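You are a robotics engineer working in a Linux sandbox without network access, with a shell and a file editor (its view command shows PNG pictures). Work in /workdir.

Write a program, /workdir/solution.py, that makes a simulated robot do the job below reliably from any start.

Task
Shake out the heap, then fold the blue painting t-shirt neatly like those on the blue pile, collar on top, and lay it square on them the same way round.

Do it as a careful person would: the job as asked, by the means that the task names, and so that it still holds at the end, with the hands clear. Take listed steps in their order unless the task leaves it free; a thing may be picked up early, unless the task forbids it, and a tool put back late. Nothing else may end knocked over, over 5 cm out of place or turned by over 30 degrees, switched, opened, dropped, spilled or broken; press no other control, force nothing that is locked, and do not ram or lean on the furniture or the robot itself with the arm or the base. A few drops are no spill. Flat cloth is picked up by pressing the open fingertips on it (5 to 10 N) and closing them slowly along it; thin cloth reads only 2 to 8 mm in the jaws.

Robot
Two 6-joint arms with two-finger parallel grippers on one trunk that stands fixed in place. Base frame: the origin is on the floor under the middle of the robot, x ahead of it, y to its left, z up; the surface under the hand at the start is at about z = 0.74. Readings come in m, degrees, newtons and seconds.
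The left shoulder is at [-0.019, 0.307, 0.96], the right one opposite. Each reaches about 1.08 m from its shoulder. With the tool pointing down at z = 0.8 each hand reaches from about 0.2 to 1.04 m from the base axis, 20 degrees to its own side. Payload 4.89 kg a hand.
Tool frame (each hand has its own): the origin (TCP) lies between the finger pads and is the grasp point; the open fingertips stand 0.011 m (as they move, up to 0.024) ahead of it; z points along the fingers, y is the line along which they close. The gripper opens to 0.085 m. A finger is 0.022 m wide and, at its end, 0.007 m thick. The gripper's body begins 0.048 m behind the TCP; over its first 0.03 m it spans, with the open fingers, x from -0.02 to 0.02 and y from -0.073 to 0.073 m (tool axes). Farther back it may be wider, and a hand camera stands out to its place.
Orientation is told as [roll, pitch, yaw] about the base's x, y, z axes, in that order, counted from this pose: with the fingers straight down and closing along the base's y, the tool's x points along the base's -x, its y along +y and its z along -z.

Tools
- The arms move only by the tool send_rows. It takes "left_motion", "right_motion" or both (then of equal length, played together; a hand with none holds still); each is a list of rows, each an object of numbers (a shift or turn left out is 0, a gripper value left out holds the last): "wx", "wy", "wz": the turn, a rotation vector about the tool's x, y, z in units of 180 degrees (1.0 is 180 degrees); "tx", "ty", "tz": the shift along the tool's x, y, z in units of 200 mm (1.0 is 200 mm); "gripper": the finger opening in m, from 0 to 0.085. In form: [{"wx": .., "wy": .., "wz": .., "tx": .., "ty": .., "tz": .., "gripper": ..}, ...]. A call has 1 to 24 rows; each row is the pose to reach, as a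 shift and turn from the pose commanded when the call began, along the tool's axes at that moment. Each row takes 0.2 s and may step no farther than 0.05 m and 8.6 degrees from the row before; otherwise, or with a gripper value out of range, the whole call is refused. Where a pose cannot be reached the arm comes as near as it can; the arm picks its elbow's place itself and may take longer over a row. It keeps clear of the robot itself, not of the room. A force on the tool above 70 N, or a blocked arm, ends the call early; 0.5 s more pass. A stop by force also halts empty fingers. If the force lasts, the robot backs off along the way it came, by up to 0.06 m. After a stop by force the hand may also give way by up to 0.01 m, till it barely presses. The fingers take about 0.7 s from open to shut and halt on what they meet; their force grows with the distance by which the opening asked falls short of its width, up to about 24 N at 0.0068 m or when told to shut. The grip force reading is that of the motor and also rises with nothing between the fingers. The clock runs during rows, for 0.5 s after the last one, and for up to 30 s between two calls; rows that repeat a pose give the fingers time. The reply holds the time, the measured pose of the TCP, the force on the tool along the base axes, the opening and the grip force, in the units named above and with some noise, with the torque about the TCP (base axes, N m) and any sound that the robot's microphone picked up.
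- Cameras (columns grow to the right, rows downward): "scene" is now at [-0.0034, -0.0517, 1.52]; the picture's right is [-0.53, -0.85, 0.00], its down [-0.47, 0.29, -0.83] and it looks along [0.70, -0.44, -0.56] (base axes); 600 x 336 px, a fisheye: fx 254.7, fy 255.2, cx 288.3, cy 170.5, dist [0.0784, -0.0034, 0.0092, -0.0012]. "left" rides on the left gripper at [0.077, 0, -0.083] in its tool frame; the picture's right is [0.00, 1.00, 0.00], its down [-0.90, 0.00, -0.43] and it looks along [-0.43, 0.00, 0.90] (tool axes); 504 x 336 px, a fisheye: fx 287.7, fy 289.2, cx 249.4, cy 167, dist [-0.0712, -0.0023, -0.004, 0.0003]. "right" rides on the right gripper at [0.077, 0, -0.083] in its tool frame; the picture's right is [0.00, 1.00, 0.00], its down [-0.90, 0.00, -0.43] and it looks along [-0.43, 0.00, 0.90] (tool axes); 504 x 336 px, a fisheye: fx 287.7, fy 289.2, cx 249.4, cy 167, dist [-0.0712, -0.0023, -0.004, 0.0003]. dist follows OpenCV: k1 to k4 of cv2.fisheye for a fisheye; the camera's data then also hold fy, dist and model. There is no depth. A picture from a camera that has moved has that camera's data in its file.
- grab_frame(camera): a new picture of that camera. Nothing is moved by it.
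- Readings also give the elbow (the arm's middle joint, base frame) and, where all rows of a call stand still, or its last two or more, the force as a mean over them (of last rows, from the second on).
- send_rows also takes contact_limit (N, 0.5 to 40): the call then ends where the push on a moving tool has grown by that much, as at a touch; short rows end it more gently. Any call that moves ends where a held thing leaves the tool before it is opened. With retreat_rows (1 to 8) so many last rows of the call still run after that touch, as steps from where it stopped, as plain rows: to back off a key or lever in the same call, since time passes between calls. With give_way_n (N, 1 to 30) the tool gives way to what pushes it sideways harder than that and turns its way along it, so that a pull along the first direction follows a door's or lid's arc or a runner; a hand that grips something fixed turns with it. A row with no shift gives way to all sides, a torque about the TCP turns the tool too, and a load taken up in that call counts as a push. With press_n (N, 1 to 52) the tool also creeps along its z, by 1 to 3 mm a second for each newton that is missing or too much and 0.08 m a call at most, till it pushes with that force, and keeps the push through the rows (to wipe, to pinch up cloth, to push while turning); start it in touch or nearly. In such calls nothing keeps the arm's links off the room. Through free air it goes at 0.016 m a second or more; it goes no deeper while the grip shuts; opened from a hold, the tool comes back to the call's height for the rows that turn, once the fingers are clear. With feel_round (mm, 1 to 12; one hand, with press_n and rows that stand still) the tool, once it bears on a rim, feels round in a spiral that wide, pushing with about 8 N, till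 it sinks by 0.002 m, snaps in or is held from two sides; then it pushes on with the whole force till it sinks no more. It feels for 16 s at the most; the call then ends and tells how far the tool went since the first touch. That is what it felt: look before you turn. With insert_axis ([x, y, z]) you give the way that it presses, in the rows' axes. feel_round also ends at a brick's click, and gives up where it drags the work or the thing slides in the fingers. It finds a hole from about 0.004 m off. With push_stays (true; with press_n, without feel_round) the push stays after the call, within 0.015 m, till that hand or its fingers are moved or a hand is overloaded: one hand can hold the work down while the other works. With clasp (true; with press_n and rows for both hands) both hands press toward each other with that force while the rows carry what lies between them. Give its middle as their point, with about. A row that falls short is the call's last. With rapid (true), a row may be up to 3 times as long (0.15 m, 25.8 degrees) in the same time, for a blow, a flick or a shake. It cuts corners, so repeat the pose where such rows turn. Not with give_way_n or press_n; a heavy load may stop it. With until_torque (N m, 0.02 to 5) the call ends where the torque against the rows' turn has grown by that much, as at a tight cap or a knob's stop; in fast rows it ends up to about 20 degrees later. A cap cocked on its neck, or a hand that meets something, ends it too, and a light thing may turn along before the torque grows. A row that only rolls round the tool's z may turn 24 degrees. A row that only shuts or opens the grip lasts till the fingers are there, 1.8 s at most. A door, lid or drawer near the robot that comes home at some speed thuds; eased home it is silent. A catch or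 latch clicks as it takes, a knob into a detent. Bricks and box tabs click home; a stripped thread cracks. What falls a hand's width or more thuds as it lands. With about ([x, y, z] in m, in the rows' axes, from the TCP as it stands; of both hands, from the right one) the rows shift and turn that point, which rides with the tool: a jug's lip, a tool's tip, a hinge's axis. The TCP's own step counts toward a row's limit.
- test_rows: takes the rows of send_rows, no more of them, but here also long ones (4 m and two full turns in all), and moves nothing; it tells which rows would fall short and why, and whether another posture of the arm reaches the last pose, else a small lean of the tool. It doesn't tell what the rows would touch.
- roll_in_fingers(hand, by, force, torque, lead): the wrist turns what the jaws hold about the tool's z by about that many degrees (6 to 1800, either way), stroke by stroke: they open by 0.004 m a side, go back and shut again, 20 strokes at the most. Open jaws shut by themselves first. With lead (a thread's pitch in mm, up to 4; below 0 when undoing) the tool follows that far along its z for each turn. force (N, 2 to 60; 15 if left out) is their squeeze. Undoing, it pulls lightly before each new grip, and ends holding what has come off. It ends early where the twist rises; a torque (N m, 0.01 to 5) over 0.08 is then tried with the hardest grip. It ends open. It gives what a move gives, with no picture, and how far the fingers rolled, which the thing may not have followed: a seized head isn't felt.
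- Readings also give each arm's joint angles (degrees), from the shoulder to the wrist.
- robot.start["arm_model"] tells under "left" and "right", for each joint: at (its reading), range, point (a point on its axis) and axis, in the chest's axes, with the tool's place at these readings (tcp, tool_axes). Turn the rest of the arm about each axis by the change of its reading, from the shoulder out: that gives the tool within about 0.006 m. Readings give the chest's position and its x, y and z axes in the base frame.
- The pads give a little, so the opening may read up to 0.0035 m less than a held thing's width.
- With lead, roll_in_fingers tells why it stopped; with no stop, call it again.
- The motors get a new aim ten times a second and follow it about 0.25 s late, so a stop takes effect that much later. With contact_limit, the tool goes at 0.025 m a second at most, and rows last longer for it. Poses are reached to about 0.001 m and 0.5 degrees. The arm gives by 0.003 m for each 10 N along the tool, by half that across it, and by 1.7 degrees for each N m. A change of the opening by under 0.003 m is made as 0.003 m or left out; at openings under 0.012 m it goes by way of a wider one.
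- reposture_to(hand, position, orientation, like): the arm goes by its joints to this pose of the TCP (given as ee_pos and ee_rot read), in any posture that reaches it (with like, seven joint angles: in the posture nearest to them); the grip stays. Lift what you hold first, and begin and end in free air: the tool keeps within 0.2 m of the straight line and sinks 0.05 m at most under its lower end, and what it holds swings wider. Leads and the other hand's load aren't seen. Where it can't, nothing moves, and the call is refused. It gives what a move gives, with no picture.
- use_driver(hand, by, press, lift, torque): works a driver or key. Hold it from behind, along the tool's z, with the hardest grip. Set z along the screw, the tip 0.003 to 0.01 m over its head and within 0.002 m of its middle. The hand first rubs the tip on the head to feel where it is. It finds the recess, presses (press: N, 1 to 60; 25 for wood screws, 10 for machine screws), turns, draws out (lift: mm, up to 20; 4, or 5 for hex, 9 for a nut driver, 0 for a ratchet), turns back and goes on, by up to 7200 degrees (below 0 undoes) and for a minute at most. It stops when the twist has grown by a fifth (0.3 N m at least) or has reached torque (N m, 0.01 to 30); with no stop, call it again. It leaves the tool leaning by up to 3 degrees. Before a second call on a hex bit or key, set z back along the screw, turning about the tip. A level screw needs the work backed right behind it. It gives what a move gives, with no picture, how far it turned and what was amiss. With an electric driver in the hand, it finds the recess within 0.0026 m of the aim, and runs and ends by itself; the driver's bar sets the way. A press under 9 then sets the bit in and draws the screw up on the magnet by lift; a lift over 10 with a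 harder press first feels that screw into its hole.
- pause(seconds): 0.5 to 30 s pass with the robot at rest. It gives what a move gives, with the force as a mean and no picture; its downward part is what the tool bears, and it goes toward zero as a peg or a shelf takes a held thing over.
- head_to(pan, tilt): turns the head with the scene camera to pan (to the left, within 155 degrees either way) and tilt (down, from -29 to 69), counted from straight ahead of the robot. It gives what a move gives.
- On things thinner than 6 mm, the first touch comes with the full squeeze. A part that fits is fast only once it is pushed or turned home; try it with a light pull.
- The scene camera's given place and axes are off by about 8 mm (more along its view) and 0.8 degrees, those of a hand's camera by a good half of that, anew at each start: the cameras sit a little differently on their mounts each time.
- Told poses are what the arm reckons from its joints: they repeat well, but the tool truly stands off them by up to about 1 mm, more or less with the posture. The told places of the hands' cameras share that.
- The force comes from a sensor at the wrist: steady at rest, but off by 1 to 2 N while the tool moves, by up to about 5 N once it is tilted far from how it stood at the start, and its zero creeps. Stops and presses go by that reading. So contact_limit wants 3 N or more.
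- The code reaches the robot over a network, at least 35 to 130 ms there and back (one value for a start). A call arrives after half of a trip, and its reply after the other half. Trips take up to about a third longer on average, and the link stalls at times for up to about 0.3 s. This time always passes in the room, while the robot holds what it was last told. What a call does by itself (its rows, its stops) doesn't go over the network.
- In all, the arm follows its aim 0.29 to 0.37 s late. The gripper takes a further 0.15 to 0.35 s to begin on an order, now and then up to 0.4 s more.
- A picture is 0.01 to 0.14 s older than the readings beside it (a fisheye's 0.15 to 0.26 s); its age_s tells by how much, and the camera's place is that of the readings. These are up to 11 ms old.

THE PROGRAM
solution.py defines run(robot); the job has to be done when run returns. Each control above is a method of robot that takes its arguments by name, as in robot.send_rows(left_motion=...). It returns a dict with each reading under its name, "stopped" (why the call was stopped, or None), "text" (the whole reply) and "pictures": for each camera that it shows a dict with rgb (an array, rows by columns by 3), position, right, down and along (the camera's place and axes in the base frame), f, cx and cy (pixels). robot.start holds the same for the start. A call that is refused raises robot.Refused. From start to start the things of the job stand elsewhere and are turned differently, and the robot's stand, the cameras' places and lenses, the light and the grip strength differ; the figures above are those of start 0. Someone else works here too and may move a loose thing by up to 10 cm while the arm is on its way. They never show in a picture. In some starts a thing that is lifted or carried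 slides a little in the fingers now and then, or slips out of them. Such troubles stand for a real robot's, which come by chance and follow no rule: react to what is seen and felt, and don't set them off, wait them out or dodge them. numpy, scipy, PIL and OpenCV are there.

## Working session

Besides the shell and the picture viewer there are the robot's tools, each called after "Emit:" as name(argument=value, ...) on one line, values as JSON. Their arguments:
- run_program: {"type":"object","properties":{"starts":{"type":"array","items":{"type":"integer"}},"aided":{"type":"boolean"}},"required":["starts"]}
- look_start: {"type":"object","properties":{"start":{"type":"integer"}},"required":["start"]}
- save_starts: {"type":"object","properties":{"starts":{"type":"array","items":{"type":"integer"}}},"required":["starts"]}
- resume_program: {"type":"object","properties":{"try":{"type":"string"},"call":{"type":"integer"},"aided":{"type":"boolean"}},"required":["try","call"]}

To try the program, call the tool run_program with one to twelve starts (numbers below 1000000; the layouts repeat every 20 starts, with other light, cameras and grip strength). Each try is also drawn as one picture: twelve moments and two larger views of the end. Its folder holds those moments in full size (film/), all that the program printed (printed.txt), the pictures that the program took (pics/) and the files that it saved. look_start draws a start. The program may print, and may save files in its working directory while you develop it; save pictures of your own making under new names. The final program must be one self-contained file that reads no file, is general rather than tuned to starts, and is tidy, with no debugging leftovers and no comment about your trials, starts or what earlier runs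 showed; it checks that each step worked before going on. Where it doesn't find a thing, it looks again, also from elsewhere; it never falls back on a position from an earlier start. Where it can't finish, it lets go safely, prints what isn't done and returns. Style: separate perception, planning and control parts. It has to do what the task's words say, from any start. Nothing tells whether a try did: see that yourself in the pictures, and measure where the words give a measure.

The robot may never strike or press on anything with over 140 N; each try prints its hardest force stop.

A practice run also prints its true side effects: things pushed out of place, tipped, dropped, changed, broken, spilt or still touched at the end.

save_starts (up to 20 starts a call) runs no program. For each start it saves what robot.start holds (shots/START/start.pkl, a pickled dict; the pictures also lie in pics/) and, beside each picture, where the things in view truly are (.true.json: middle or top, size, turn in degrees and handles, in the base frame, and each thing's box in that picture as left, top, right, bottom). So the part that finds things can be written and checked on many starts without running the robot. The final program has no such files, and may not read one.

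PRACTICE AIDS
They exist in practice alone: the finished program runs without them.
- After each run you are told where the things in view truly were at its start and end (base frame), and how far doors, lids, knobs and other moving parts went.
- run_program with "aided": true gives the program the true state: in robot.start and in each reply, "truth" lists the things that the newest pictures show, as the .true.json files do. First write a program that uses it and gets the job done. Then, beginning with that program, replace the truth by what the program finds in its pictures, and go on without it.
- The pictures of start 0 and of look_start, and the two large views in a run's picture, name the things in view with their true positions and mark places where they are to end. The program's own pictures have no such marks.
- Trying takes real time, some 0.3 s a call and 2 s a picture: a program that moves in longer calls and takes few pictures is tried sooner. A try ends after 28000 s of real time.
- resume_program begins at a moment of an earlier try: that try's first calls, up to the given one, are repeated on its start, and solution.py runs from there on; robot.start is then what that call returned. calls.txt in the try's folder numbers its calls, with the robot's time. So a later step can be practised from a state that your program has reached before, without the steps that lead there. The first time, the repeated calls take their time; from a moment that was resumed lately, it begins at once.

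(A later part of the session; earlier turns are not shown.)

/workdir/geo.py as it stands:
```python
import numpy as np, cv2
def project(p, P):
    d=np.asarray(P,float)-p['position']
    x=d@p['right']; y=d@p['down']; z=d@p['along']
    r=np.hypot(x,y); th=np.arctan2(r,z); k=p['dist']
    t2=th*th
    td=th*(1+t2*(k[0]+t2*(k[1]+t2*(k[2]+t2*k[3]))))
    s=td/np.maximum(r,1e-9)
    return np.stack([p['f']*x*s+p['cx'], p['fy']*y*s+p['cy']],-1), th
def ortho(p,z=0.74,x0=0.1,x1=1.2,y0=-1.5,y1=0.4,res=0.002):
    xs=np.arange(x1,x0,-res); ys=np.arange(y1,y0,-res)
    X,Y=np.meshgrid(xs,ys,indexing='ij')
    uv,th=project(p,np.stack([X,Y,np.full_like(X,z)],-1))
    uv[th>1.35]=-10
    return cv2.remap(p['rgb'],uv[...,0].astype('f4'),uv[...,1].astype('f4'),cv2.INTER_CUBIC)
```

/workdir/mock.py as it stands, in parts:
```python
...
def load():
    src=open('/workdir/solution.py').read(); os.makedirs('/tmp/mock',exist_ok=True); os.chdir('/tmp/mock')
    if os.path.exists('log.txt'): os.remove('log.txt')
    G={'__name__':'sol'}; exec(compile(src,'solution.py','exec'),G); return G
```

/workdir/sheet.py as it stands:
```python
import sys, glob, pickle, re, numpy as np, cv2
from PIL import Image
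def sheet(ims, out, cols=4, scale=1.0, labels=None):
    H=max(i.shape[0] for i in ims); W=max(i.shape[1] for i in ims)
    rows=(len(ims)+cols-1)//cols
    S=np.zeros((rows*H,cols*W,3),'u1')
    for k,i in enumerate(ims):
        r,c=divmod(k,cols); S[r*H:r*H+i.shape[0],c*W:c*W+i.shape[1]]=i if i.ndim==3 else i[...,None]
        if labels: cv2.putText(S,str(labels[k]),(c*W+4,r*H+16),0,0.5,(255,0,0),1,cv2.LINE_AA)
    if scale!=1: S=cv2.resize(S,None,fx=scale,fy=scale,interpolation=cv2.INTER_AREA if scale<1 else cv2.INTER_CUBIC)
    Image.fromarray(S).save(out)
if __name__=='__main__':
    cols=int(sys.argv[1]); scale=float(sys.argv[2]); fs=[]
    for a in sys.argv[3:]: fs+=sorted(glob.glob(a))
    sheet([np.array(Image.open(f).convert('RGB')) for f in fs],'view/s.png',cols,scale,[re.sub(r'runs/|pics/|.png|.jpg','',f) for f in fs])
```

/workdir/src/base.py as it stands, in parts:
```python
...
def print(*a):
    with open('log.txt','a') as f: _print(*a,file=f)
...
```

View /workdir/view/s.png

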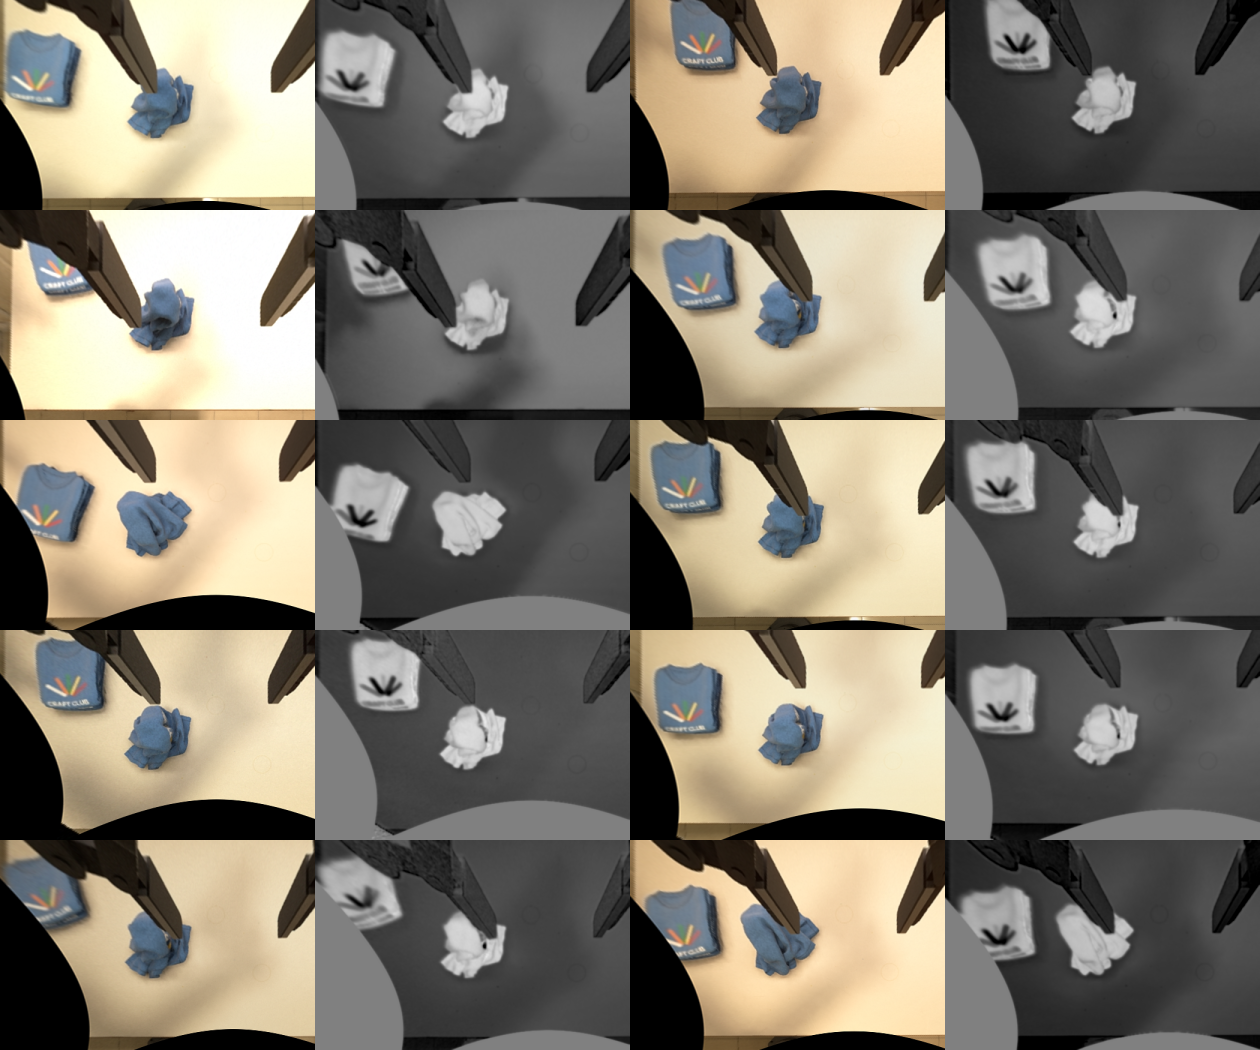

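```bash
cd /workdir && cat > v1.py <<'E'
import pickle, numpy as np, cv2, glob
from geo import *; from sheet import sheet
ims=[]
for k in (0,1,3,6,8,10,14,15):
    f=f'runs/012_start{k}/snap_a_right.pkl'
    rep=pickle.load(open(f,'rb')); p=rep['pictures']['right']
    T=rep['truth']; T=T['things'] if isinstance(T,dict) else T
    t=[t for t in T if 'painting' in t['name']][0]; own=np.array(t['own_corners'])
    o=(own[0]+own[1])[:2]/2; u=(own[1]-own[0])[:2]; u/=np.linalg.norm(u); v=np.array([-u[1],u[0]]); v*=np.sign(v@(np.array(t['neck'][:2])-o)); u=np.array([v[1],-v[0]])
    V,U=np.meshgrid(np.arange(0.35,-0.03,-0.001),np.arange(-0.25,0.25,0.001),indexing='ij')
    P=o+U[...,None]*u+V[...,None]*v; uv,th=project(p,np.dstack([P,np.full(U.shape,0.745)]))
    im=cv2.remap(p['rgb'],uv[...,0].astype('f4'),uv[...,1].astype('f4'),cv2.INTER_CUBIC).astype(float)
    m=np.median(im[250:330,150:350],(0,1)); im=np.clip(128+(im/m-1)*350,0,255).astype('u1')
    for q in list(own)+[t['neck']]:
        d=np.array(q[:2])-o; cv2.circle(im,(int(250+1000*d@u),int(350-1000*d@v)),2,(255,0,0),-1)
    print(k,round(d@u,3),round(d@v,3),t['neck'][2],t['top_z'])
    ims.append(im)
sheet(ims,'view/s.png',4,0.9)
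E
python v1.py; python - <<'E'
import pickle
for k in (0,5,9,17):
    s=pickle.load(open(f'/workdir/shots/{k}/start.pkl','rb')); print(s['arm_model']['left']['point'][0],s['arm_model']['right']['point'][0],s['chest position'],s['left_ee_pos'],s['left_ee_rot'],s['right_ee_rot'])
E
```

```text
0 0.011 0.185 0.746 0.777
1 0.02 0.178 0.746 0.774
3 0.009 0.136 0.746 0.776
6 0.011 0.138 0.746 0.776
8 0.006 0.181 0.746 0.781
10 -0.002 0.134 0.746 0.774
14 0.015 0.192 0.746 0.778
15 0.019 0.182 0.746 0.775
[0.06, 0.42, 0.0] [0.06, -0.42, 0.0] [0.0001, -0.0, 0.96] [0.473, -0.0291, 1.1129] [-0.1, 0.0, 0.0] [-0.1, 0.0, 0.1]
[0.06, 0.42, 0.0] [0.06, -0.42, 0.0] [0.0, -0.0001, 0.96] [0.3822, -0.0684, 1.0854] [0.0, 0.0, 0.1] [-0.2, 0.0, 0.1]
[0.06, 0.42, 0.0] [0.06, -0.42, 0.0] [-0.0, 0.0001, 0.9601] [0.3815, -0.0722, 1.1064] [0.0, 0.0, 0.1] [0.0, 0.0, 0.1]
[0.06, 0.42, 0.0] [0.06, -0.42, 0.0] [0.0001, 0.0001, 0.9598] [0.4675, -0.0788, 1.0485] [0.0, 0.0, 0.1] [-0.2, -0.1, 0.1]
```

View /workdir/view/s.png

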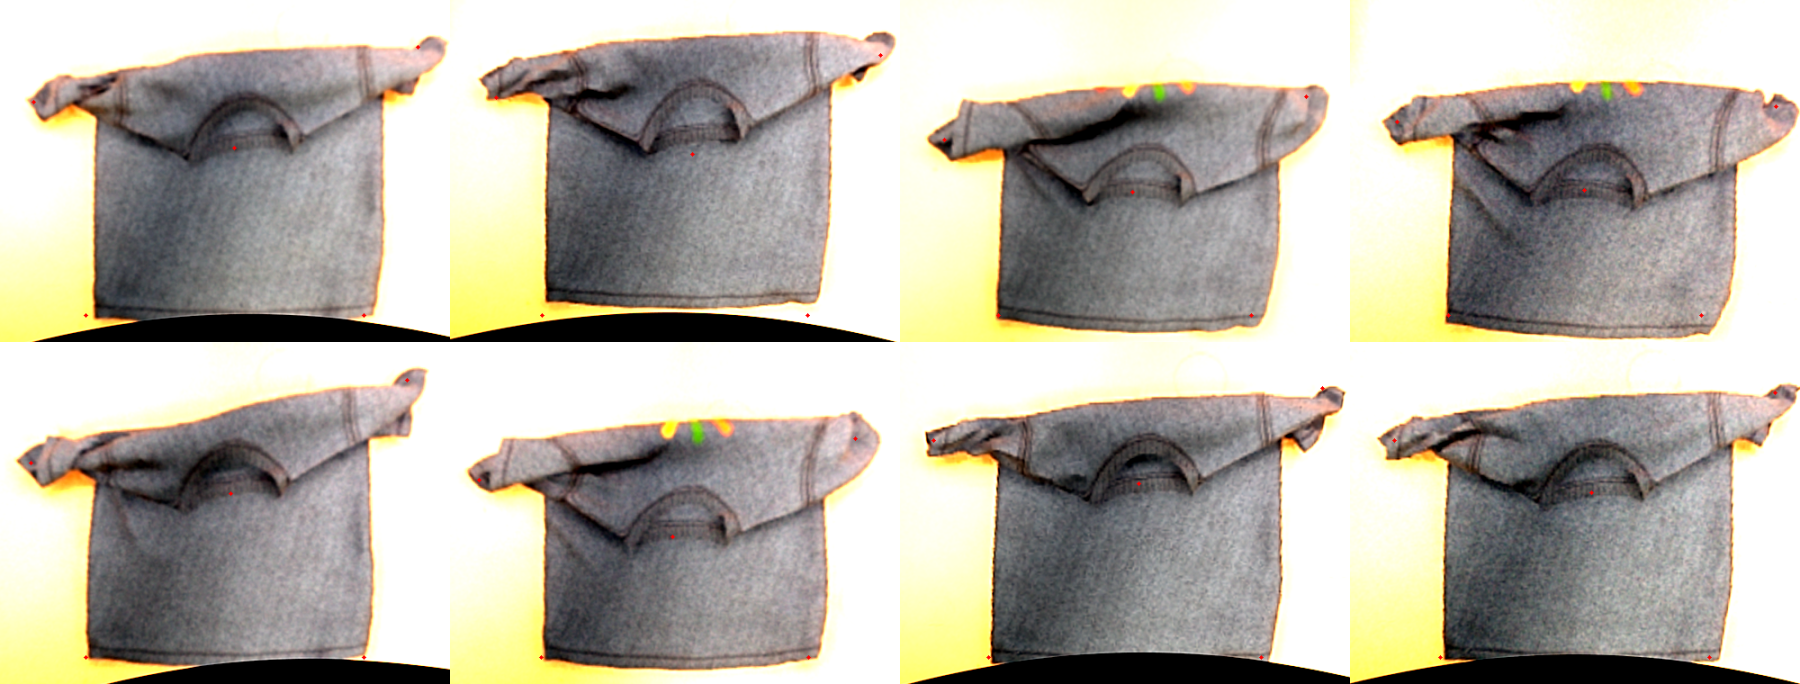

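```bash
mkdir -p /workdir/prog && cd /workdir/prog && cat > 0_head.py <<'E'
"""Shakes out a heaped t-shirt, folds it and lays it on the pile of its like.

Lengths are in metres and angles in degrees. Places on the table are (x, y) in
the base frame, and heights count from the table top.
"""
from dataclasses import dataclass

import cv2
import numpy as np
from scipy import ndimage, optimize
from scipy.spatial.transform import Rotation

TABLE_Z = 0.74
HANDS = ("left", "right")

# The cut of the shirt, lying flat.
BODY_WIDTH = 0.315
FULL_LENGTH = 0.43
ARMPIT = 0.24
PRINT_BAND = (0.19, 0.25)


class Setback(Exception):
    """A step did not come off; the scene has to be looked at afresh."""


def unit(heading):
    return np.array([np.cos(np.radians(heading)), np.sin(np.radians(heading))])


def heading_of(vector):
    return float(np.degrees(np.arctan2(vector[1], vector[0])))


def wrap(angle, centre=0.0, period=360.0):
    return (angle - centre + period / 2) % period - period / 2 + centre


class Frame:
    """Axes on the table: v runs along the heading, u to the left of it."""

    def __init__(self, origin, heading):
        self.origin = np.asarray(origin, float)
        self.heading = float(heading)
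        self.u, self.v = unit(heading + 90), unit(heading)

    def at(self, u, v):
        return self.origin + np.multiply.outer(u, self.u) + np.multiply.outer(v, self.v)

    def local(self, place):
        offset = np.asarray(place) - self.origin
        return offset @ self.u, offset @ self.v

    def grid(self, us, vs):
        """Places for a map with a row for each v and a column for each u."""
        return self.at(*np.meshgrid(us, vs))

    def moved(self, u, v, turn=0.0):
        return Frame(self.at(u, v), self.heading + turn)


E
cat > 1_perception.py <<'E'
# ---------------------------------------------------------------- perception

CELL = 0.002
CHART_X = np.arange(0.2, 1.04, CELL)
CHART_Y = np.arange(-1.0, 0.22, CELL)
CHART = Frame((0, 0), 0).grid(CHART_Y, CHART_X)
CLOTH_HEIGHT = 0.004


class Camera:
    """A hand camera's picture; mount corrects its told place and axes."""

    def __init__(self, picture, mount=np.zeros(6)):
        self.picture = picture
        axes = np.column_stack([picture[name] for name in ("right", "down", "along")])
        self.position = picture["position"] + axes @ mount[:3]
        self.axes = axes @ Rotation.from_rotvec(mount[3:]).as_matrix()

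    def project(self, places, height):
        """Pixels of places at a height, and whether they are in plain view."""
        picture = self.picture
        level = np.broadcast_to(TABLE_Z + height, np.shape(places)[:-1])
        rays = (np.concatenate([places, level[..., None]], -1) - self.position) @ self.axes
        x, y, z = np.moveaxis(rays, -1, 0)
        radius = np.maximum(np.hypot(x, y), 1e-9)
        angle = np.arctan2(radius, z)
        scale = angle * np.polyval([*picture["dist"][::-1], 1], angle ** 2) / radius
        column = picture["f"] * x * scale + picture["cx"]
        row = picture["fy"] * y * scale + picture["cy"]
        rows, columns = picture["rgb"].shape[:2]
        framed = (angle < 1.1) & (column > 1) & (column < columns - 2) & (row > 1) & (row < rows - 2)
        behind_fingers = (y > 0.13 * z) & (np.abs(x) > 0.3 * z)
        return np.stack([column, row], -1), framed & ~behind_fingers

    def colours(self, places, height):
        pixels, seen = self.project(places, height)
        rgb = cv2.remap(self.picture["rgb"], pixels.astype(np.float32), None, cv2.INTER_CUBIC)
        return rgb.astype(np.float32), seen

    def shade(self, places, height):
        """How much darker or lighter the cloth is than its surroundings."""
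        rgb, _ = self.colours(places, height)
        grey, weight = rgb.mean(-1), is_blue(rgb).astype(np.float32)
        around = cv2.GaussianBlur(grey * weight, (0, 0), 8) / (cv2.GaussianBlur(weight, (0, 0), 8) + 1e-3)
        return np.clip(grey / (around + 1) - 1, -0.25, 0.1) * weight


def is_blue(rgb):
    red, green, blue = np.moveaxis(cv2.GaussianBlur(rgb, (0, 0), 0.8), -1, 0)
    return (blue - red > 0.035 * (blue + red + 20)) & (blue - green > 0.005 * (blue + green + 20))


def disc(radius):
    size = 2 * round(radius / CELL) + 1
    return cv2.getStructuringElement(cv2.MORPH_ELLIPSE, (size, size))


def chart_cells(places):
    return ((places[..., ::-1] - [CHART_Y[0], CHART_X[0]]) / CELL).astype(np.float32)


class Patch:
    """A connected piece of blue cloth, as a map of the table."""

    def __init__(self, camera, mask, blue, seen):
        self.camera, self.mask = camera, mask
        self.printed = ndimage.binary_erosion(mask, iterations=2) & ~blue
        self.area = mask.sum() * CELL ** 2
        self.centre = CHART[mask].mean(0)
        self.whole = not (ndimage.binary_dilation(mask, iterations=3) & ~seen).any()
        contours, _ = cv2.findContours(mask.astype(np.uint8), cv2.RETR_EXTERNAL, cv2.CHAIN_APPROX_NONE)
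        cells = max(contours, key=len)[:, 0]
        self.outline = CHART[cells[:, 1], cells[:, 0]]

    def covers(self, places):
        return cv2.remap(self.mask.astype(np.float32), chart_cells(places), None, cv2.INTER_LINEAR) > 0.5


def find_patches(camera, height=CLOTH_HEIGHT, ignore=None):
    """The sizeable pieces of blue cloth in a picture, largest first."""
    rgb, seen = camera.colours(CHART, height)
    blue = is_blue(rgb) & seen
    if ignore is not None:
        blue &= ~ignore
    mask = cv2.morphologyEx(blue.astype(np.uint8), cv2.MORPH_CLOSE, disc(0.006))
    mask = ndimage.binary_fill_holes(mask).astype(np.uint8)
    labels, _ = ndimage.label(cv2.morphologyEx(mask, cv2.MORPH_OPEN, disc(0.004)))
    areas = np.bincount(labels.ravel())[1:] * CELL ** 2
    return [Patch(camera, labels == k + 1, blue, seen) for k in np.argsort(-areas) if areas[k] > 0.008]


def calibrate(pictures, mark):
    """Mount of the camera and height of the pile, from views of the print on it."""
    search = np.arange(-0.09, 0.09, 0.001)
    grid = Frame(mark, 0).grid(search, search)
    mount, height = np.zeros(6), 0.03
    spots = [(90 + across, 90 + along) for across, along in ((-35, -10), (35, -10), (0, 20))]
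    for _ in range(2):
        cameras = [Camera(picture, mount) for picture in pictures]
        maps = [cv2.GaussianBlur(camera.colours(grid, height)[0], (0, 0), 1.5) for camera in cameras]
        sightings = []
        for spot, (column, row) in enumerate(spots):
            pattern = maps[0][row - 22:row + 23, column - 22:column + 23]
            for picture, camera, chart in zip(pictures, cameras, maps):
                score = cv2.matchTemplate(chart, pattern, cv2.TM_CCOEFF_NORMED)
                if score.max() > 0.8:
                    top, left = peak(score) + 22
                    place = mark + search[0] + 0.001 * np.array([top, left])
                    sightings.append((picture, spot, camera.project(place, height)[0]))
        if len(sightings) < 2 * len(pictures):
            return None

        def misses(guess):
            errors = [Camera(picture, guess[:6]).project(guess[7 + 2 * spot:9 + 2 * spot], guess[6])[0] - pixel
                      for picture, spot, pixel in sightings]
            return np.concatenate([np.ravel(errors) / 0.6, guess[:3] / 0.004, guess[3:6] / 0.007])

        start = np.concatenate([mount, [height], *(grid[row, column] for column, row in spots)])
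        fit = optimize.least_squares(misses, start, loss="soft_l1", x_scale=0.01)
        mount, height = fit.x[:6], fit.x[6]
    return (mount, height) if np.median(np.abs(fit.fun[:-6])) < 2 else None


def peak(score):
    """Row and column of a map's highest point, to a fraction of a cell."""
    row, column = np.unravel_index(np.argmax(score), score.shape)
    padded = np.pad(score, 1, mode="edge")[row:row + 3, column:column + 3]
    shifts = [(line[2] - line[0]) / (2 * (2 * line[1] - line[0] - line[2]) + 1e-9)
              for line in (padded[:, 1], padded[1])]
    return np.array([row, column]) + shifts


@dataclass
class Folded:
    """A folded shirt or a pile of them; its frame heads from the middle to the collar."""
    frame: Frame
    width: float
    length: float
    height: float
    fill: float

    def corners(self, margin=0.0):
        u, v = self.width / 2 + margin, self.length / 2 + margin
        return self.frame.at(np.array([u, u, -u, -u]), np.array([v, -v, -v, v]))

    def silhouette(self, camera):
        """The part of the table's map that it takes up or hides."""
        foot = self.corners(0.012)
        above = camera.position[2] - TABLE_Z
        top = camera.position[:2] + (foot - camera.position[:2]) * above / (above - self.height)
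        hull = cv2.convexHull(chart_cells(np.vstack([foot, top])).round().astype(np.int32))
        return cv2.fillConvexPoly(np.zeros(CHART.shape[:2], np.uint8), hull, 1) > 0


def measure_folded(patch, height):
    """The rectangle of a folded shirt, whose print lies at the end away from the collar."""
    if patch.printed.sum() < 30:
        return None
    centre, _, angle = cv2.minAreaRect(patch.outline.astype(np.float32))
    from_print = heading_of(centre - CHART[patch.printed].mean(0))
    frame = Frame(centre, wrap(angle, from_print, 90))
    for _ in range(2):
        edges = Edges(patch, frame)
        frame = frame.moved(*edges.midline(-0.08, 0.05))
    edges = Edges(patch, frame)
    left, right = edges.sides(-0.08, 0.05)
    near, far = np.nanpercentile(edges.near, 25), np.nanpercentile(edges.far, 75)
    width, length = left - right, far - near
    return Folded(frame.moved(0, (near + far) / 2), width, length, height, patch.area / (width * length))


class Edges:
    """How far a patch reaches in a frame: left and right at each v, near and far at each u."""

    def __init__(self, patch, frame):
        self.us, self.vs = np.arange(-0.3, 0.3, CELL), np.arange(-0.2, 0.55, CELL)
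        mask = patch.covers(frame.grid(self.us, self.vs))
        self.right, self.left = self.ends(mask, self.us)
        self.near, self.far = self.ends(mask.T, self.vs)

    @staticmethod
    def ends(mask, places):
        low, high = places[mask.argmax(1)], places[::-1][mask[:, ::-1].argmax(1)]
        return np.where(mask.any(1), [low - CELL / 2, high + CELL / 2], np.nan)

    def line(self, side, start, end):
        """Offset at v = 0 and slope of one side between two values of v."""
        use = (self.vs > start) & (self.vs < end) & np.isfinite(side)
        if use.sum() < 10:
            raise Setback("the cloth has no edge where one should be")
        vs, us = self.vs[use], side[use]
        half = len(vs) // 2
        slope = np.median((us[half:2 * half] - us[:half]) / (vs[half:2 * half] - vs[:half]))
        return np.median(us - slope * vs), slope

    def midline(self, start, end):
        """The shift and turn that put the frame midway between the sides."""
        offset, slope = np.mean([self.line(side, start, end) for side in (self.left, self.right)], 0)
        return offset, 0.0, np.degrees(np.arctan(slope))

    def sides(self, start, end):
        use = (self.vs > start) & (self.vs < end)
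        return np.nanmedian(self.left[use]), np.nanmedian(self.right[use])

    def middle(self, end, half_width):
        return np.nanmedian(end[np.abs(self.us) < half_width])


def find_hem(patch, width):
    """Frame at the middle of a straight hem of that width with straight sides, and how well it fits."""
    cell, band = 0.004, 0.016
    us = np.arange(-round((width / 2 + band) / cell), round((width / 2 + band) / cell) + 1) * cell
    vs = np.arange(-band, 0.18, cell)
    depth = np.minimum(width / 2 - np.abs(us)[None], vs[:, None])
    pattern = (np.sign(depth) * (np.abs(depth) > 0.006) * (depth < band + 0.001)).astype(np.float32)
    pattern /= np.abs(pattern).sum()
    span = np.arange(-0.36, 0.36, cell)
    best, best_frame = -1.0, None
    for heading in range(0, 360, 3):
        frame = Frame(patch.centre, heading)
        cloth = patch.covers(frame.grid(span, span)).astype(np.float32) * 2 - 1
        score = cv2.matchTemplate(cloth, pattern, cv2.TM_CCORR)
        if score.max() > best:
            row, column = np.unravel_index(np.argmax(score), score.shape)
            best, best_frame = score.max(), frame.moved(span[column] - us[0], span[row] - vs[0])
    return best_frame, best


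class Laid:
    """A shirt lying with its hem straight; its frame heads from the middle of the hem to the collar."""

    def __init__(self, patch, frame):
        for _ in range(2):
            frame = frame.moved(*Edges(patch, frame).midline(0.03, 0.2))
        edges = Edges(patch, frame)
        self.patch, self.frame = patch, frame.moved(0, edges.middle(edges.near, 0.07))
        self.edges = edges = Edges(patch, self.frame)
        self.width = np.subtract(*edges.sides(0.03, 0.2))
        self.length = np.nanmax(edges.far[np.abs(edges.us) < 0.08])
        u, v = self.frame.local(CHART[patch.printed])
        self.face_up = np.sum((np.abs(u) < 0.09) & (v > PRINT_BAND[0]) & (v < PRINT_BAND[1])) > 30
        self.u, self.v = self.frame.local(patch.outline)

    def extreme(self, score, allowed):
        """The (u, v) of the outline where a score is highest."""
        score = np.where(allowed, score, -np.inf)
        top = score > score.max() - 0.003
        return np.array([self.u[top].mean(), self.v[top].mean()])

    def hem_corner(self, side):
        return self.extreme(side * self.u - self.v, self.v < 0.1)

    def sleeve_tip(self, side):
        return self.extreme(side * self.u, self.v > ARMPIT - 0.02)


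def find_laid(patch, width=BODY_WIDTH):
    frame, fit = find_hem(patch, width)
    return Laid(patch, frame) if fit > 0.8 else None


def find_collar(camera, frame, reach, height):
    """Frame at the back of a neck seen from the front near the given frame, and how well it fits."""
    us, vs = np.arange(-0.07, 0.071, CELL), np.arange(-0.066, 0.025, CELL)
    u, v = np.meshgrid(us, vs)
    ring = np.hypot(u / 0.054, (v - 0.008) / 0.053)
    rib = ((np.abs(ring - 1) < 0.12) & (v < 0.008)) | ((ring < 1) & (v > -0.014) & (v < 0.0))
    pattern = cv2.GaussianBlur(-rib.astype(np.float32), (0, 0), 1.2)
    span_u = np.arange(us[0] - reach, us[-1] + reach, CELL)
    span_v = np.arange(vs[0] - reach, vs[-1] + reach, CELL)
    best, best_frame = -1.0, None
    for turn in range(-24, 25, 6):
        turned = frame.moved(0, 0, turn)
        score = cv2.matchTemplate(camera.shade(turned.grid(span_u, span_v), height), pattern, cv2.TM_CCOEFF_NORMED)
        if score.max() > best:
            row, column = peak(score) * CELL - reach
            best, best_frame = score.max(), turned.moved(column, row)
    return best_frame, best


E
cd /workdir && cat > t1.py <<'E'
import pickle, glob, time, sys, numpy as np, cv2
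exec(open('prog/0_head.py').read()+open('prog/1_perception.py').read())
from sheet import sheet
ims=[];lab=[]
for f in sorted(glob.glob('runs/012_start*/snap_[abc]_right.pkl')+glob.glob('runs/011_start1[136]/snap_[b]_right.pkl')):
    rep=pickle.load(open(f,'rb')); cam=Camera(rep['pictures']['right']); t0=time.time()
    P=[p for p in find_patches(cam) if p.centre[1]<-0.28][0]; fr,fit=find_hem(P,BODY_WIDTH)
    s=f"{f[5:-10]} fit {fit:.2f} whole {P.whole}"
    if fit>0.7:
        L=Laid(P,fr); s+=f" hd {L.frame.heading:.0f} w {L.width:.3f} len {L.length:.3f} up {L.face_up} tips {L.sleeve_tip(1).round(3)} {L.sleeve_tip(-1).round(3)}"
        if L.length<0.39:
            c,q=find_collar(cam,L.frame.moved(0,2*L.length-FULL_LENGTH,180),0.05,0.007)
            T=rep['truth']; T=T['things'] if isinstance(T,dict) else T; t=[t for t in T if 'painting' in t['name']][0]
            s+=f" collar {q:.2f} {np.round(L.frame.local(c.origin),3)} err {(c.origin-t['neck'][:2]).round(3)}"
    print(s,round(time.time()-t0,1))
E
python t1.py
```

```text
011_start11/snap_b fit 0.98 whole False hd 191 w 0.322 len 0.431 up False tips [0.186 0.343] [-0.209  0.287] 0.2
011_start13/snap_b fit 0.92 whole False hd 187 w 0.298 len 0.423 up False tips [0.232 0.312] [-0.228  0.282] 0.2
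011_start16/snap_b fit 0.97 whole False hd 185 w 0.314 len 0.441 up False tips [0.238 0.31 ] [-0.214  0.311] 0.2
012_start0/snap_a fit 1.00 whole False hd -2 w 0.322 len 0.297 up False tips [0.233 0.23 ] [-0.227  0.299] collar 0.47 [0.002 0.18 ] err [-0.002 -0.004] 0.2
012_start0/snap_b fit 1.00 whole False hd 357 w 0.320 len 0.427 up False tips [0.187 0.247] [-0.235  0.299] 0.2
012_start0/snap_c fit 0.75 whole True hd 257 w 0.312 len 0.363 up False tips [0.166 0.222] [-0.147  0.226] collar 0.39 [-0.044  0.264] err [-0.191 -0.003] 0.2
012_start1/snap_a fit 1.00 whole False hd 0 w 0.314 len 0.303 up False tips [0.226 0.247] [-0.226  0.298] collar 0.36 [0.031 0.227] err [0.058 0.037] 0.2
012_start1/snap_b fit 0.66 whole True 0.2
012_start10/snap_a fit 1.00 whole True hd 0 w 0.314 len 0.279 up False tips [0.238 0.222] [-0.216  0.252] collar 0.49 [-0.004  0.146] err [ 0.    -0.017] 0.2
012_start10/snap_b fit 0.72 whole True hd 46 w 0.238 len 0.273 up False tips [0.151 0.241] [-0.073  0.223] collar 0.36 [-0.031  0.096] err [-0.107 -0.056] 0.2
012_start11/snap_a fit 0.79 whole False hd 7 w 0.330 len 0.285 up True tips [0.232 0.272] [-0.254  0.251] collar 0.45 [0.044 0.166] err [-0.035  0.039] 0.2
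012_start11/snap_b fit 1.00 whole False hd 186 w 0.318 len 0.415 up False tips [0.234 0.279] [-0.222  0.273] 0.2
012_start11/snap_c fit 0.83 whole True hd 228 w 0.290 len 0.375 up False tips [0.239 0.262] [-0.156  0.227] collar 0.37 [0.009 0.335] err [-0.006  0.025] 0.2
012_start13/snap_a fit 0.99 whole False hd 7 w 0.314 len 0.295 up True tips [0.221 0.275] [-0.23   0.265] collar 0.44 [0.05  0.174] err [-0.063  0.041] 0.2
012_start13/snap_b fit 1.00 whole True hd 185 w 0.306 len 0.423 up False tips [0.228 0.283] [-0.187  0.294] 0.2
012_start13/snap_c fit 0.91 whole False hd 181 w 0.300 len 0.421 up False tips [0.237 0.262] [-0.178  0.285] 0.2
012_start14/snap_a fit 1.00 whole False hd -2 w 0.318 len 0.287 up False tips [0.235 0.229] [-0.223  0.286] collar 0.39 [0.001 0.171] err [-0.014  0.002] 0.2
012_start14/snap_b fit 1.00 whole False hd 354 w 0.316 len 0.419 up False tips [0.207 0.263] [-0.222  0.311] 0.2
012_start14/snap_c fit 1.00 whole False hd 271 w 0.316 len 0.425 up False tips [0.21  0.272] [-0.205  0.324] 0.2
012_start15/snap_a fit 1.00 whole False hd -2 w 0.318 len 0.293 up False tips [0.233 0.228] [-0.223  0.299] collar 0.47 [0.001 0.175] err [-0.003  0.003] 0.2
012_start15/snap_b fit 0.63 whole True 0.2
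012_start3/snap_a fit 0.99 whole True hd 357 w 0.310 len 0.281 up False tips [0.22  0.221] [-0.204  0.266] collar 0.43 [-0.006  0.15 ] err [-0.005 -0.014] 0.2
012_start3/snap_b fit 0.99 whole False hd 357 w 0.314 len 0.431 up False tips [0.239 0.295] [-0.185  0.251] 0.2
012_start3/snap_c fit 0.69 whole True 0.2
012_start4/snap_a fit 0.97 whole False hd 9 w 0.324 len 0.333 up True tips [0.229 0.297] [-0.242  0.287] collar 0.44 [0.025 0.228] err [-0.101  0.02 ] 0.2
012_start6/snap_a fit 0.98 whole True hd 3 w 0.318 len 0.289 up False tips [0.235 0.227] [-0.221  0.256] collar 0.45 [-0.003  0.156] err [-0.005 -0.013] 0.2
012_start6/snap_b fit 0.99 whole False hd 2 w 0.314 len 0.433 up False tips [0.188 0.271] [-0.191  0.259] 0.2
012_start6/snap_c fit 0.86 whole False hd 309 w 0.310 len 0.377 up False tips [0.19  0.242] [-0.131  0.223] collar 0.32 [0.031 0.295] err [-0.016  0.044] 0.2
012_start8/snap_a fit 1.00 whole False hd 355 w 0.316 len 0.297 up False tips [0.235 0.223] [-0.215  0.315] collar 0.47 [0.004 0.179] err [-0.005  0.005] 0.2
012_start8/snap_b fit 1.00 whole False hd 355 w 0.316 len 0.429 up False tips [0.203 0.283] [-0.232  0.301] 0.2
012_start8/snap_c fit 1.00 whole False hd 273 w 0.318 len 0.429 up False tips [0.208 0.285] [-0.219  0.314] 0.2
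012_start9/snap_a fit 1.00 whole False hd 8 w 0.318 len 0.299 up True tips [0.226 0.3  ] [-0.234  0.277] collar 0.43 [0.046 0.218] err [-0.02   0.065] 0.2
```

```bash
cd /workdir && cat > t2.py <<'E'
import pickle, glob, time, sys, numpy as np, cv2
exec(open('prog/0_head.py').read()+open('prog/1_perception.py').read())
from sheet import sheet
ims=[]
for k in (0,3,6,8,10,14,15):
    rep=pickle.load(open(f'runs/012_start{k}/snap_a_right.pkl','rb')); cam=Camera(rep['pictures']['right'])
    P=[p for p in find_patches(cam) if p.centre[1]<-0.28][0]; L=find_laid(P)
    c,q=find_collar(cam,L.frame.moved(0,2*L.length-FULL_LENGTH,180),0.05,0.007)
    rgb,_=cam.colours(c.grid(np.arange(-0.1,0.1,0.0005),np.arange(-0.1,0.05,0.0005)),0.007); g=rgb.mean(-1); ims.append(g/np.median(g)-1)
ims.append(np.mean(ims,0))
out=[]
for g in ims:
    im=np.dstack([np.clip(150+g*500,0,255).astype('u1')]*3)
    im[::40,::4]=(255,0,0); im[::4,::40]=(255,0,0); im[200,200]=(0,255,0); out.append(im)
sheet(out,'view/s.png',4)
E
python t2.py
```

```text
(no output)
```

View /workdir/view/s.png

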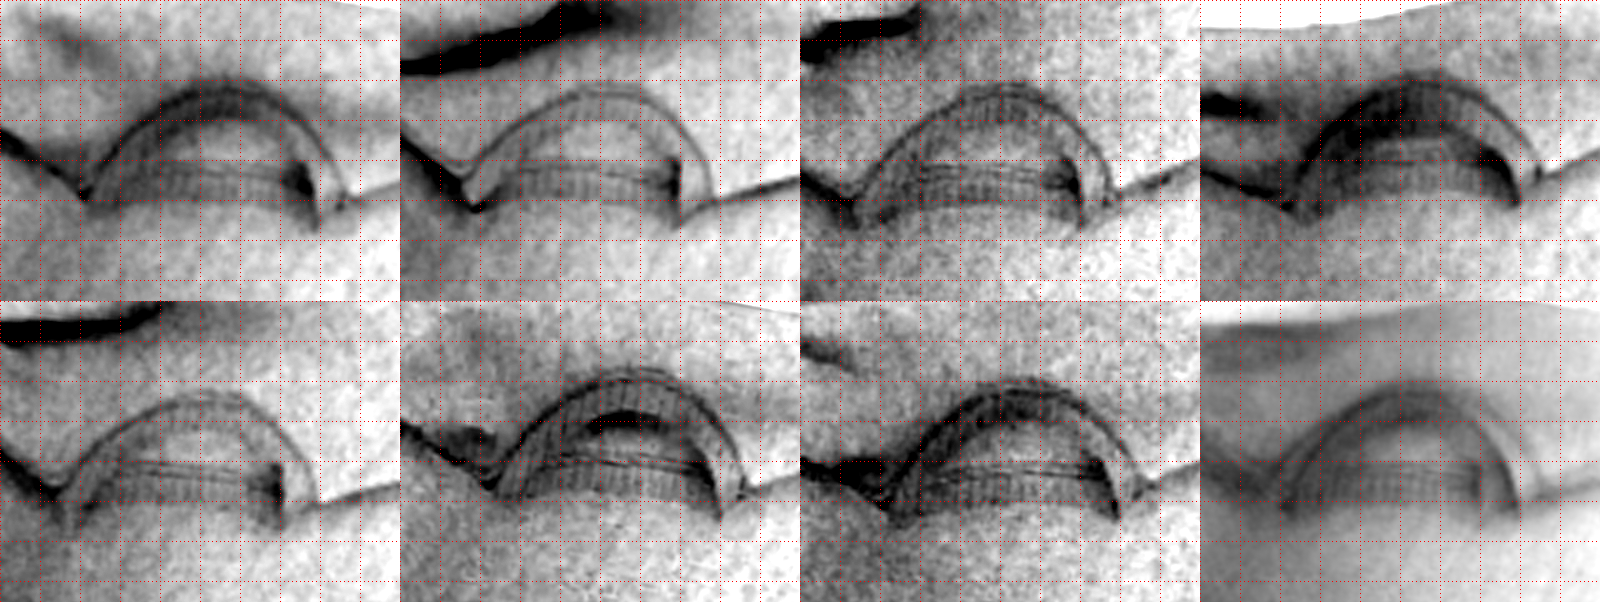

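```bash
cd /workdir && python - <<'E'
s=open('prog/1_perception.py').read()
s=s.replace("""    ring = np.hypot(u / 0.054, (v - 0.008) / 0.053)
    rib = ((np.abs(ring - 1) < 0.12) & (v < 0.008)) | ((ring < 1) & (v > -0.014) & (v < 0.0))
    pattern = cv2.GaussianBlur(-rib.astype(np.float32), (0, 0), 1.2)
""","""    radius = np.hypot(u, v - 0.007)
    rib = (radius < 0.064) & (v < 0.001) & ((radius > 0.047) | (v > -0.018))
    seam = (np.abs(radius - 0.062) < 0.002) & (v < 0.001)
    dark = rib.astype(np.float32) + seam
    pattern = cv2.GaussianBlur(dark, (0, 0), 4) - cv2.GaussianBlur(dark, (0, 0), 1)
""")
s=s.replace("""        around = cv2.GaussianBlur(grey * weight, (0, 0), 8) / (cv2.GaussianBlur(weight, (0, 0), 8) + 1e-3)
        return np.clip(grey / (around + 1) - 1, -0.25, 0.1) * weight""","""        weight = cv2.erode(weight, disc(0.004))
        fine, around = (cv2.GaussianBlur(grey * weight, (0, 0), blur)
                        / (cv2.GaussianBlur(weight, (0, 0), blur) + 1e-3) for blur in (0.8, 4))
        return np.clip((fine - around) / (around + 1), -0.06, 0.04) * weight""")
s=s.replace("self.v > ARMPIT - 0.02","self.v > 0.15")
open('prog/1_perception.py','w').write(s)
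E
python t1.py | grep collar | sed 's/tips.*collar/collar/'
```

```text
012_start0/snap_a fit 1.00 whole False hd -2 w 0.322 len 0.297 up False collar 0.48 [-0.008  0.182] err [-0.    -0.014] 0.2
012_start0/snap_c fit 0.75 whole True hd 257 w 0.312 len 0.363 up False collar 0.27 [-0.049  0.262] err [-0.196 -0.   ] 0.2
012_start1/snap_a fit 1.00 whole False hd 0 w 0.314 len 0.303 up False collar 0.35 [-0.011  0.191] err [ 0.022 -0.005] 0.2
012_start10/snap_a fit 1.00 whole True hd 0 w 0.314 len 0.279 up False collar 0.46 [-0.002  0.143] err [-0.003 -0.016] 0.2
012_start10/snap_b fit 0.72 whole True hd 46 w 0.238 len 0.273 up False collar 0.24 [-0.029  0.055] err [-0.136 -0.084] 0.2
012_start11/snap_a fit 0.79 whole False hd 7 w 0.330 len 0.285 up True collar 0.23 [0.048 0.167] err [-0.035  0.043] 0.2
012_start11/snap_c fit 0.83 whole True hd 228 w 0.290 len 0.375 up False collar 0.29 [0.007 0.326] err [-0.002  0.034] 0.2
012_start13/snap_a fit 0.99 whole False hd 7 w 0.314 len 0.295 up True collar 0.25 [0.05  0.174] err [-0.063  0.041] 0.2
012_start14/snap_a fit 1.00 whole False hd -2 w 0.318 len 0.287 up False collar 0.27 [0.002 0.164] err [-0.021  0.002] 0.2
012_start15/snap_a fit 1.00 whole False hd -2 w 0.318 len 0.293 up False collar 0.48 [-0.008  0.176] err [-0.003 -0.006] 0.2
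012_start3/snap_a fit 0.99 whole True hd 357 w 0.310 len 0.281 up False collar 0.45 [-0.004  0.149] err [-0.006 -0.012] 0.2
012_start4/snap_a fit 0.97 whole False hd 9 w 0.324 len 0.333 up True collar 0.35 [0.052 0.234] err [-0.099  0.047] 0.2
012_start6/snap_a fit 0.98 whole True hd 3 w 0.318 len 0.289 up False collar 0.47 [-0.     0.154] err [-0.007 -0.011] 0.2
012_start6/snap_c fit 0.86 whole False hd 309 w 0.310 len 0.377 up False collar 0.26 [0.028 0.283] err [-0.025  0.051] 0.2
012_start8/snap_a fit 1.00 whole False hd 355 w 0.316 len 0.297 up False collar 0.39 [-0.006  0.183] err [-0.001 -0.006] 0.2
012_start9/snap_a fit 1.00 whole False hd 8 w 0.318 len 0.299 up True collar 0.25 [0.049 0.219] err [-0.019  0.068] 0.2
```

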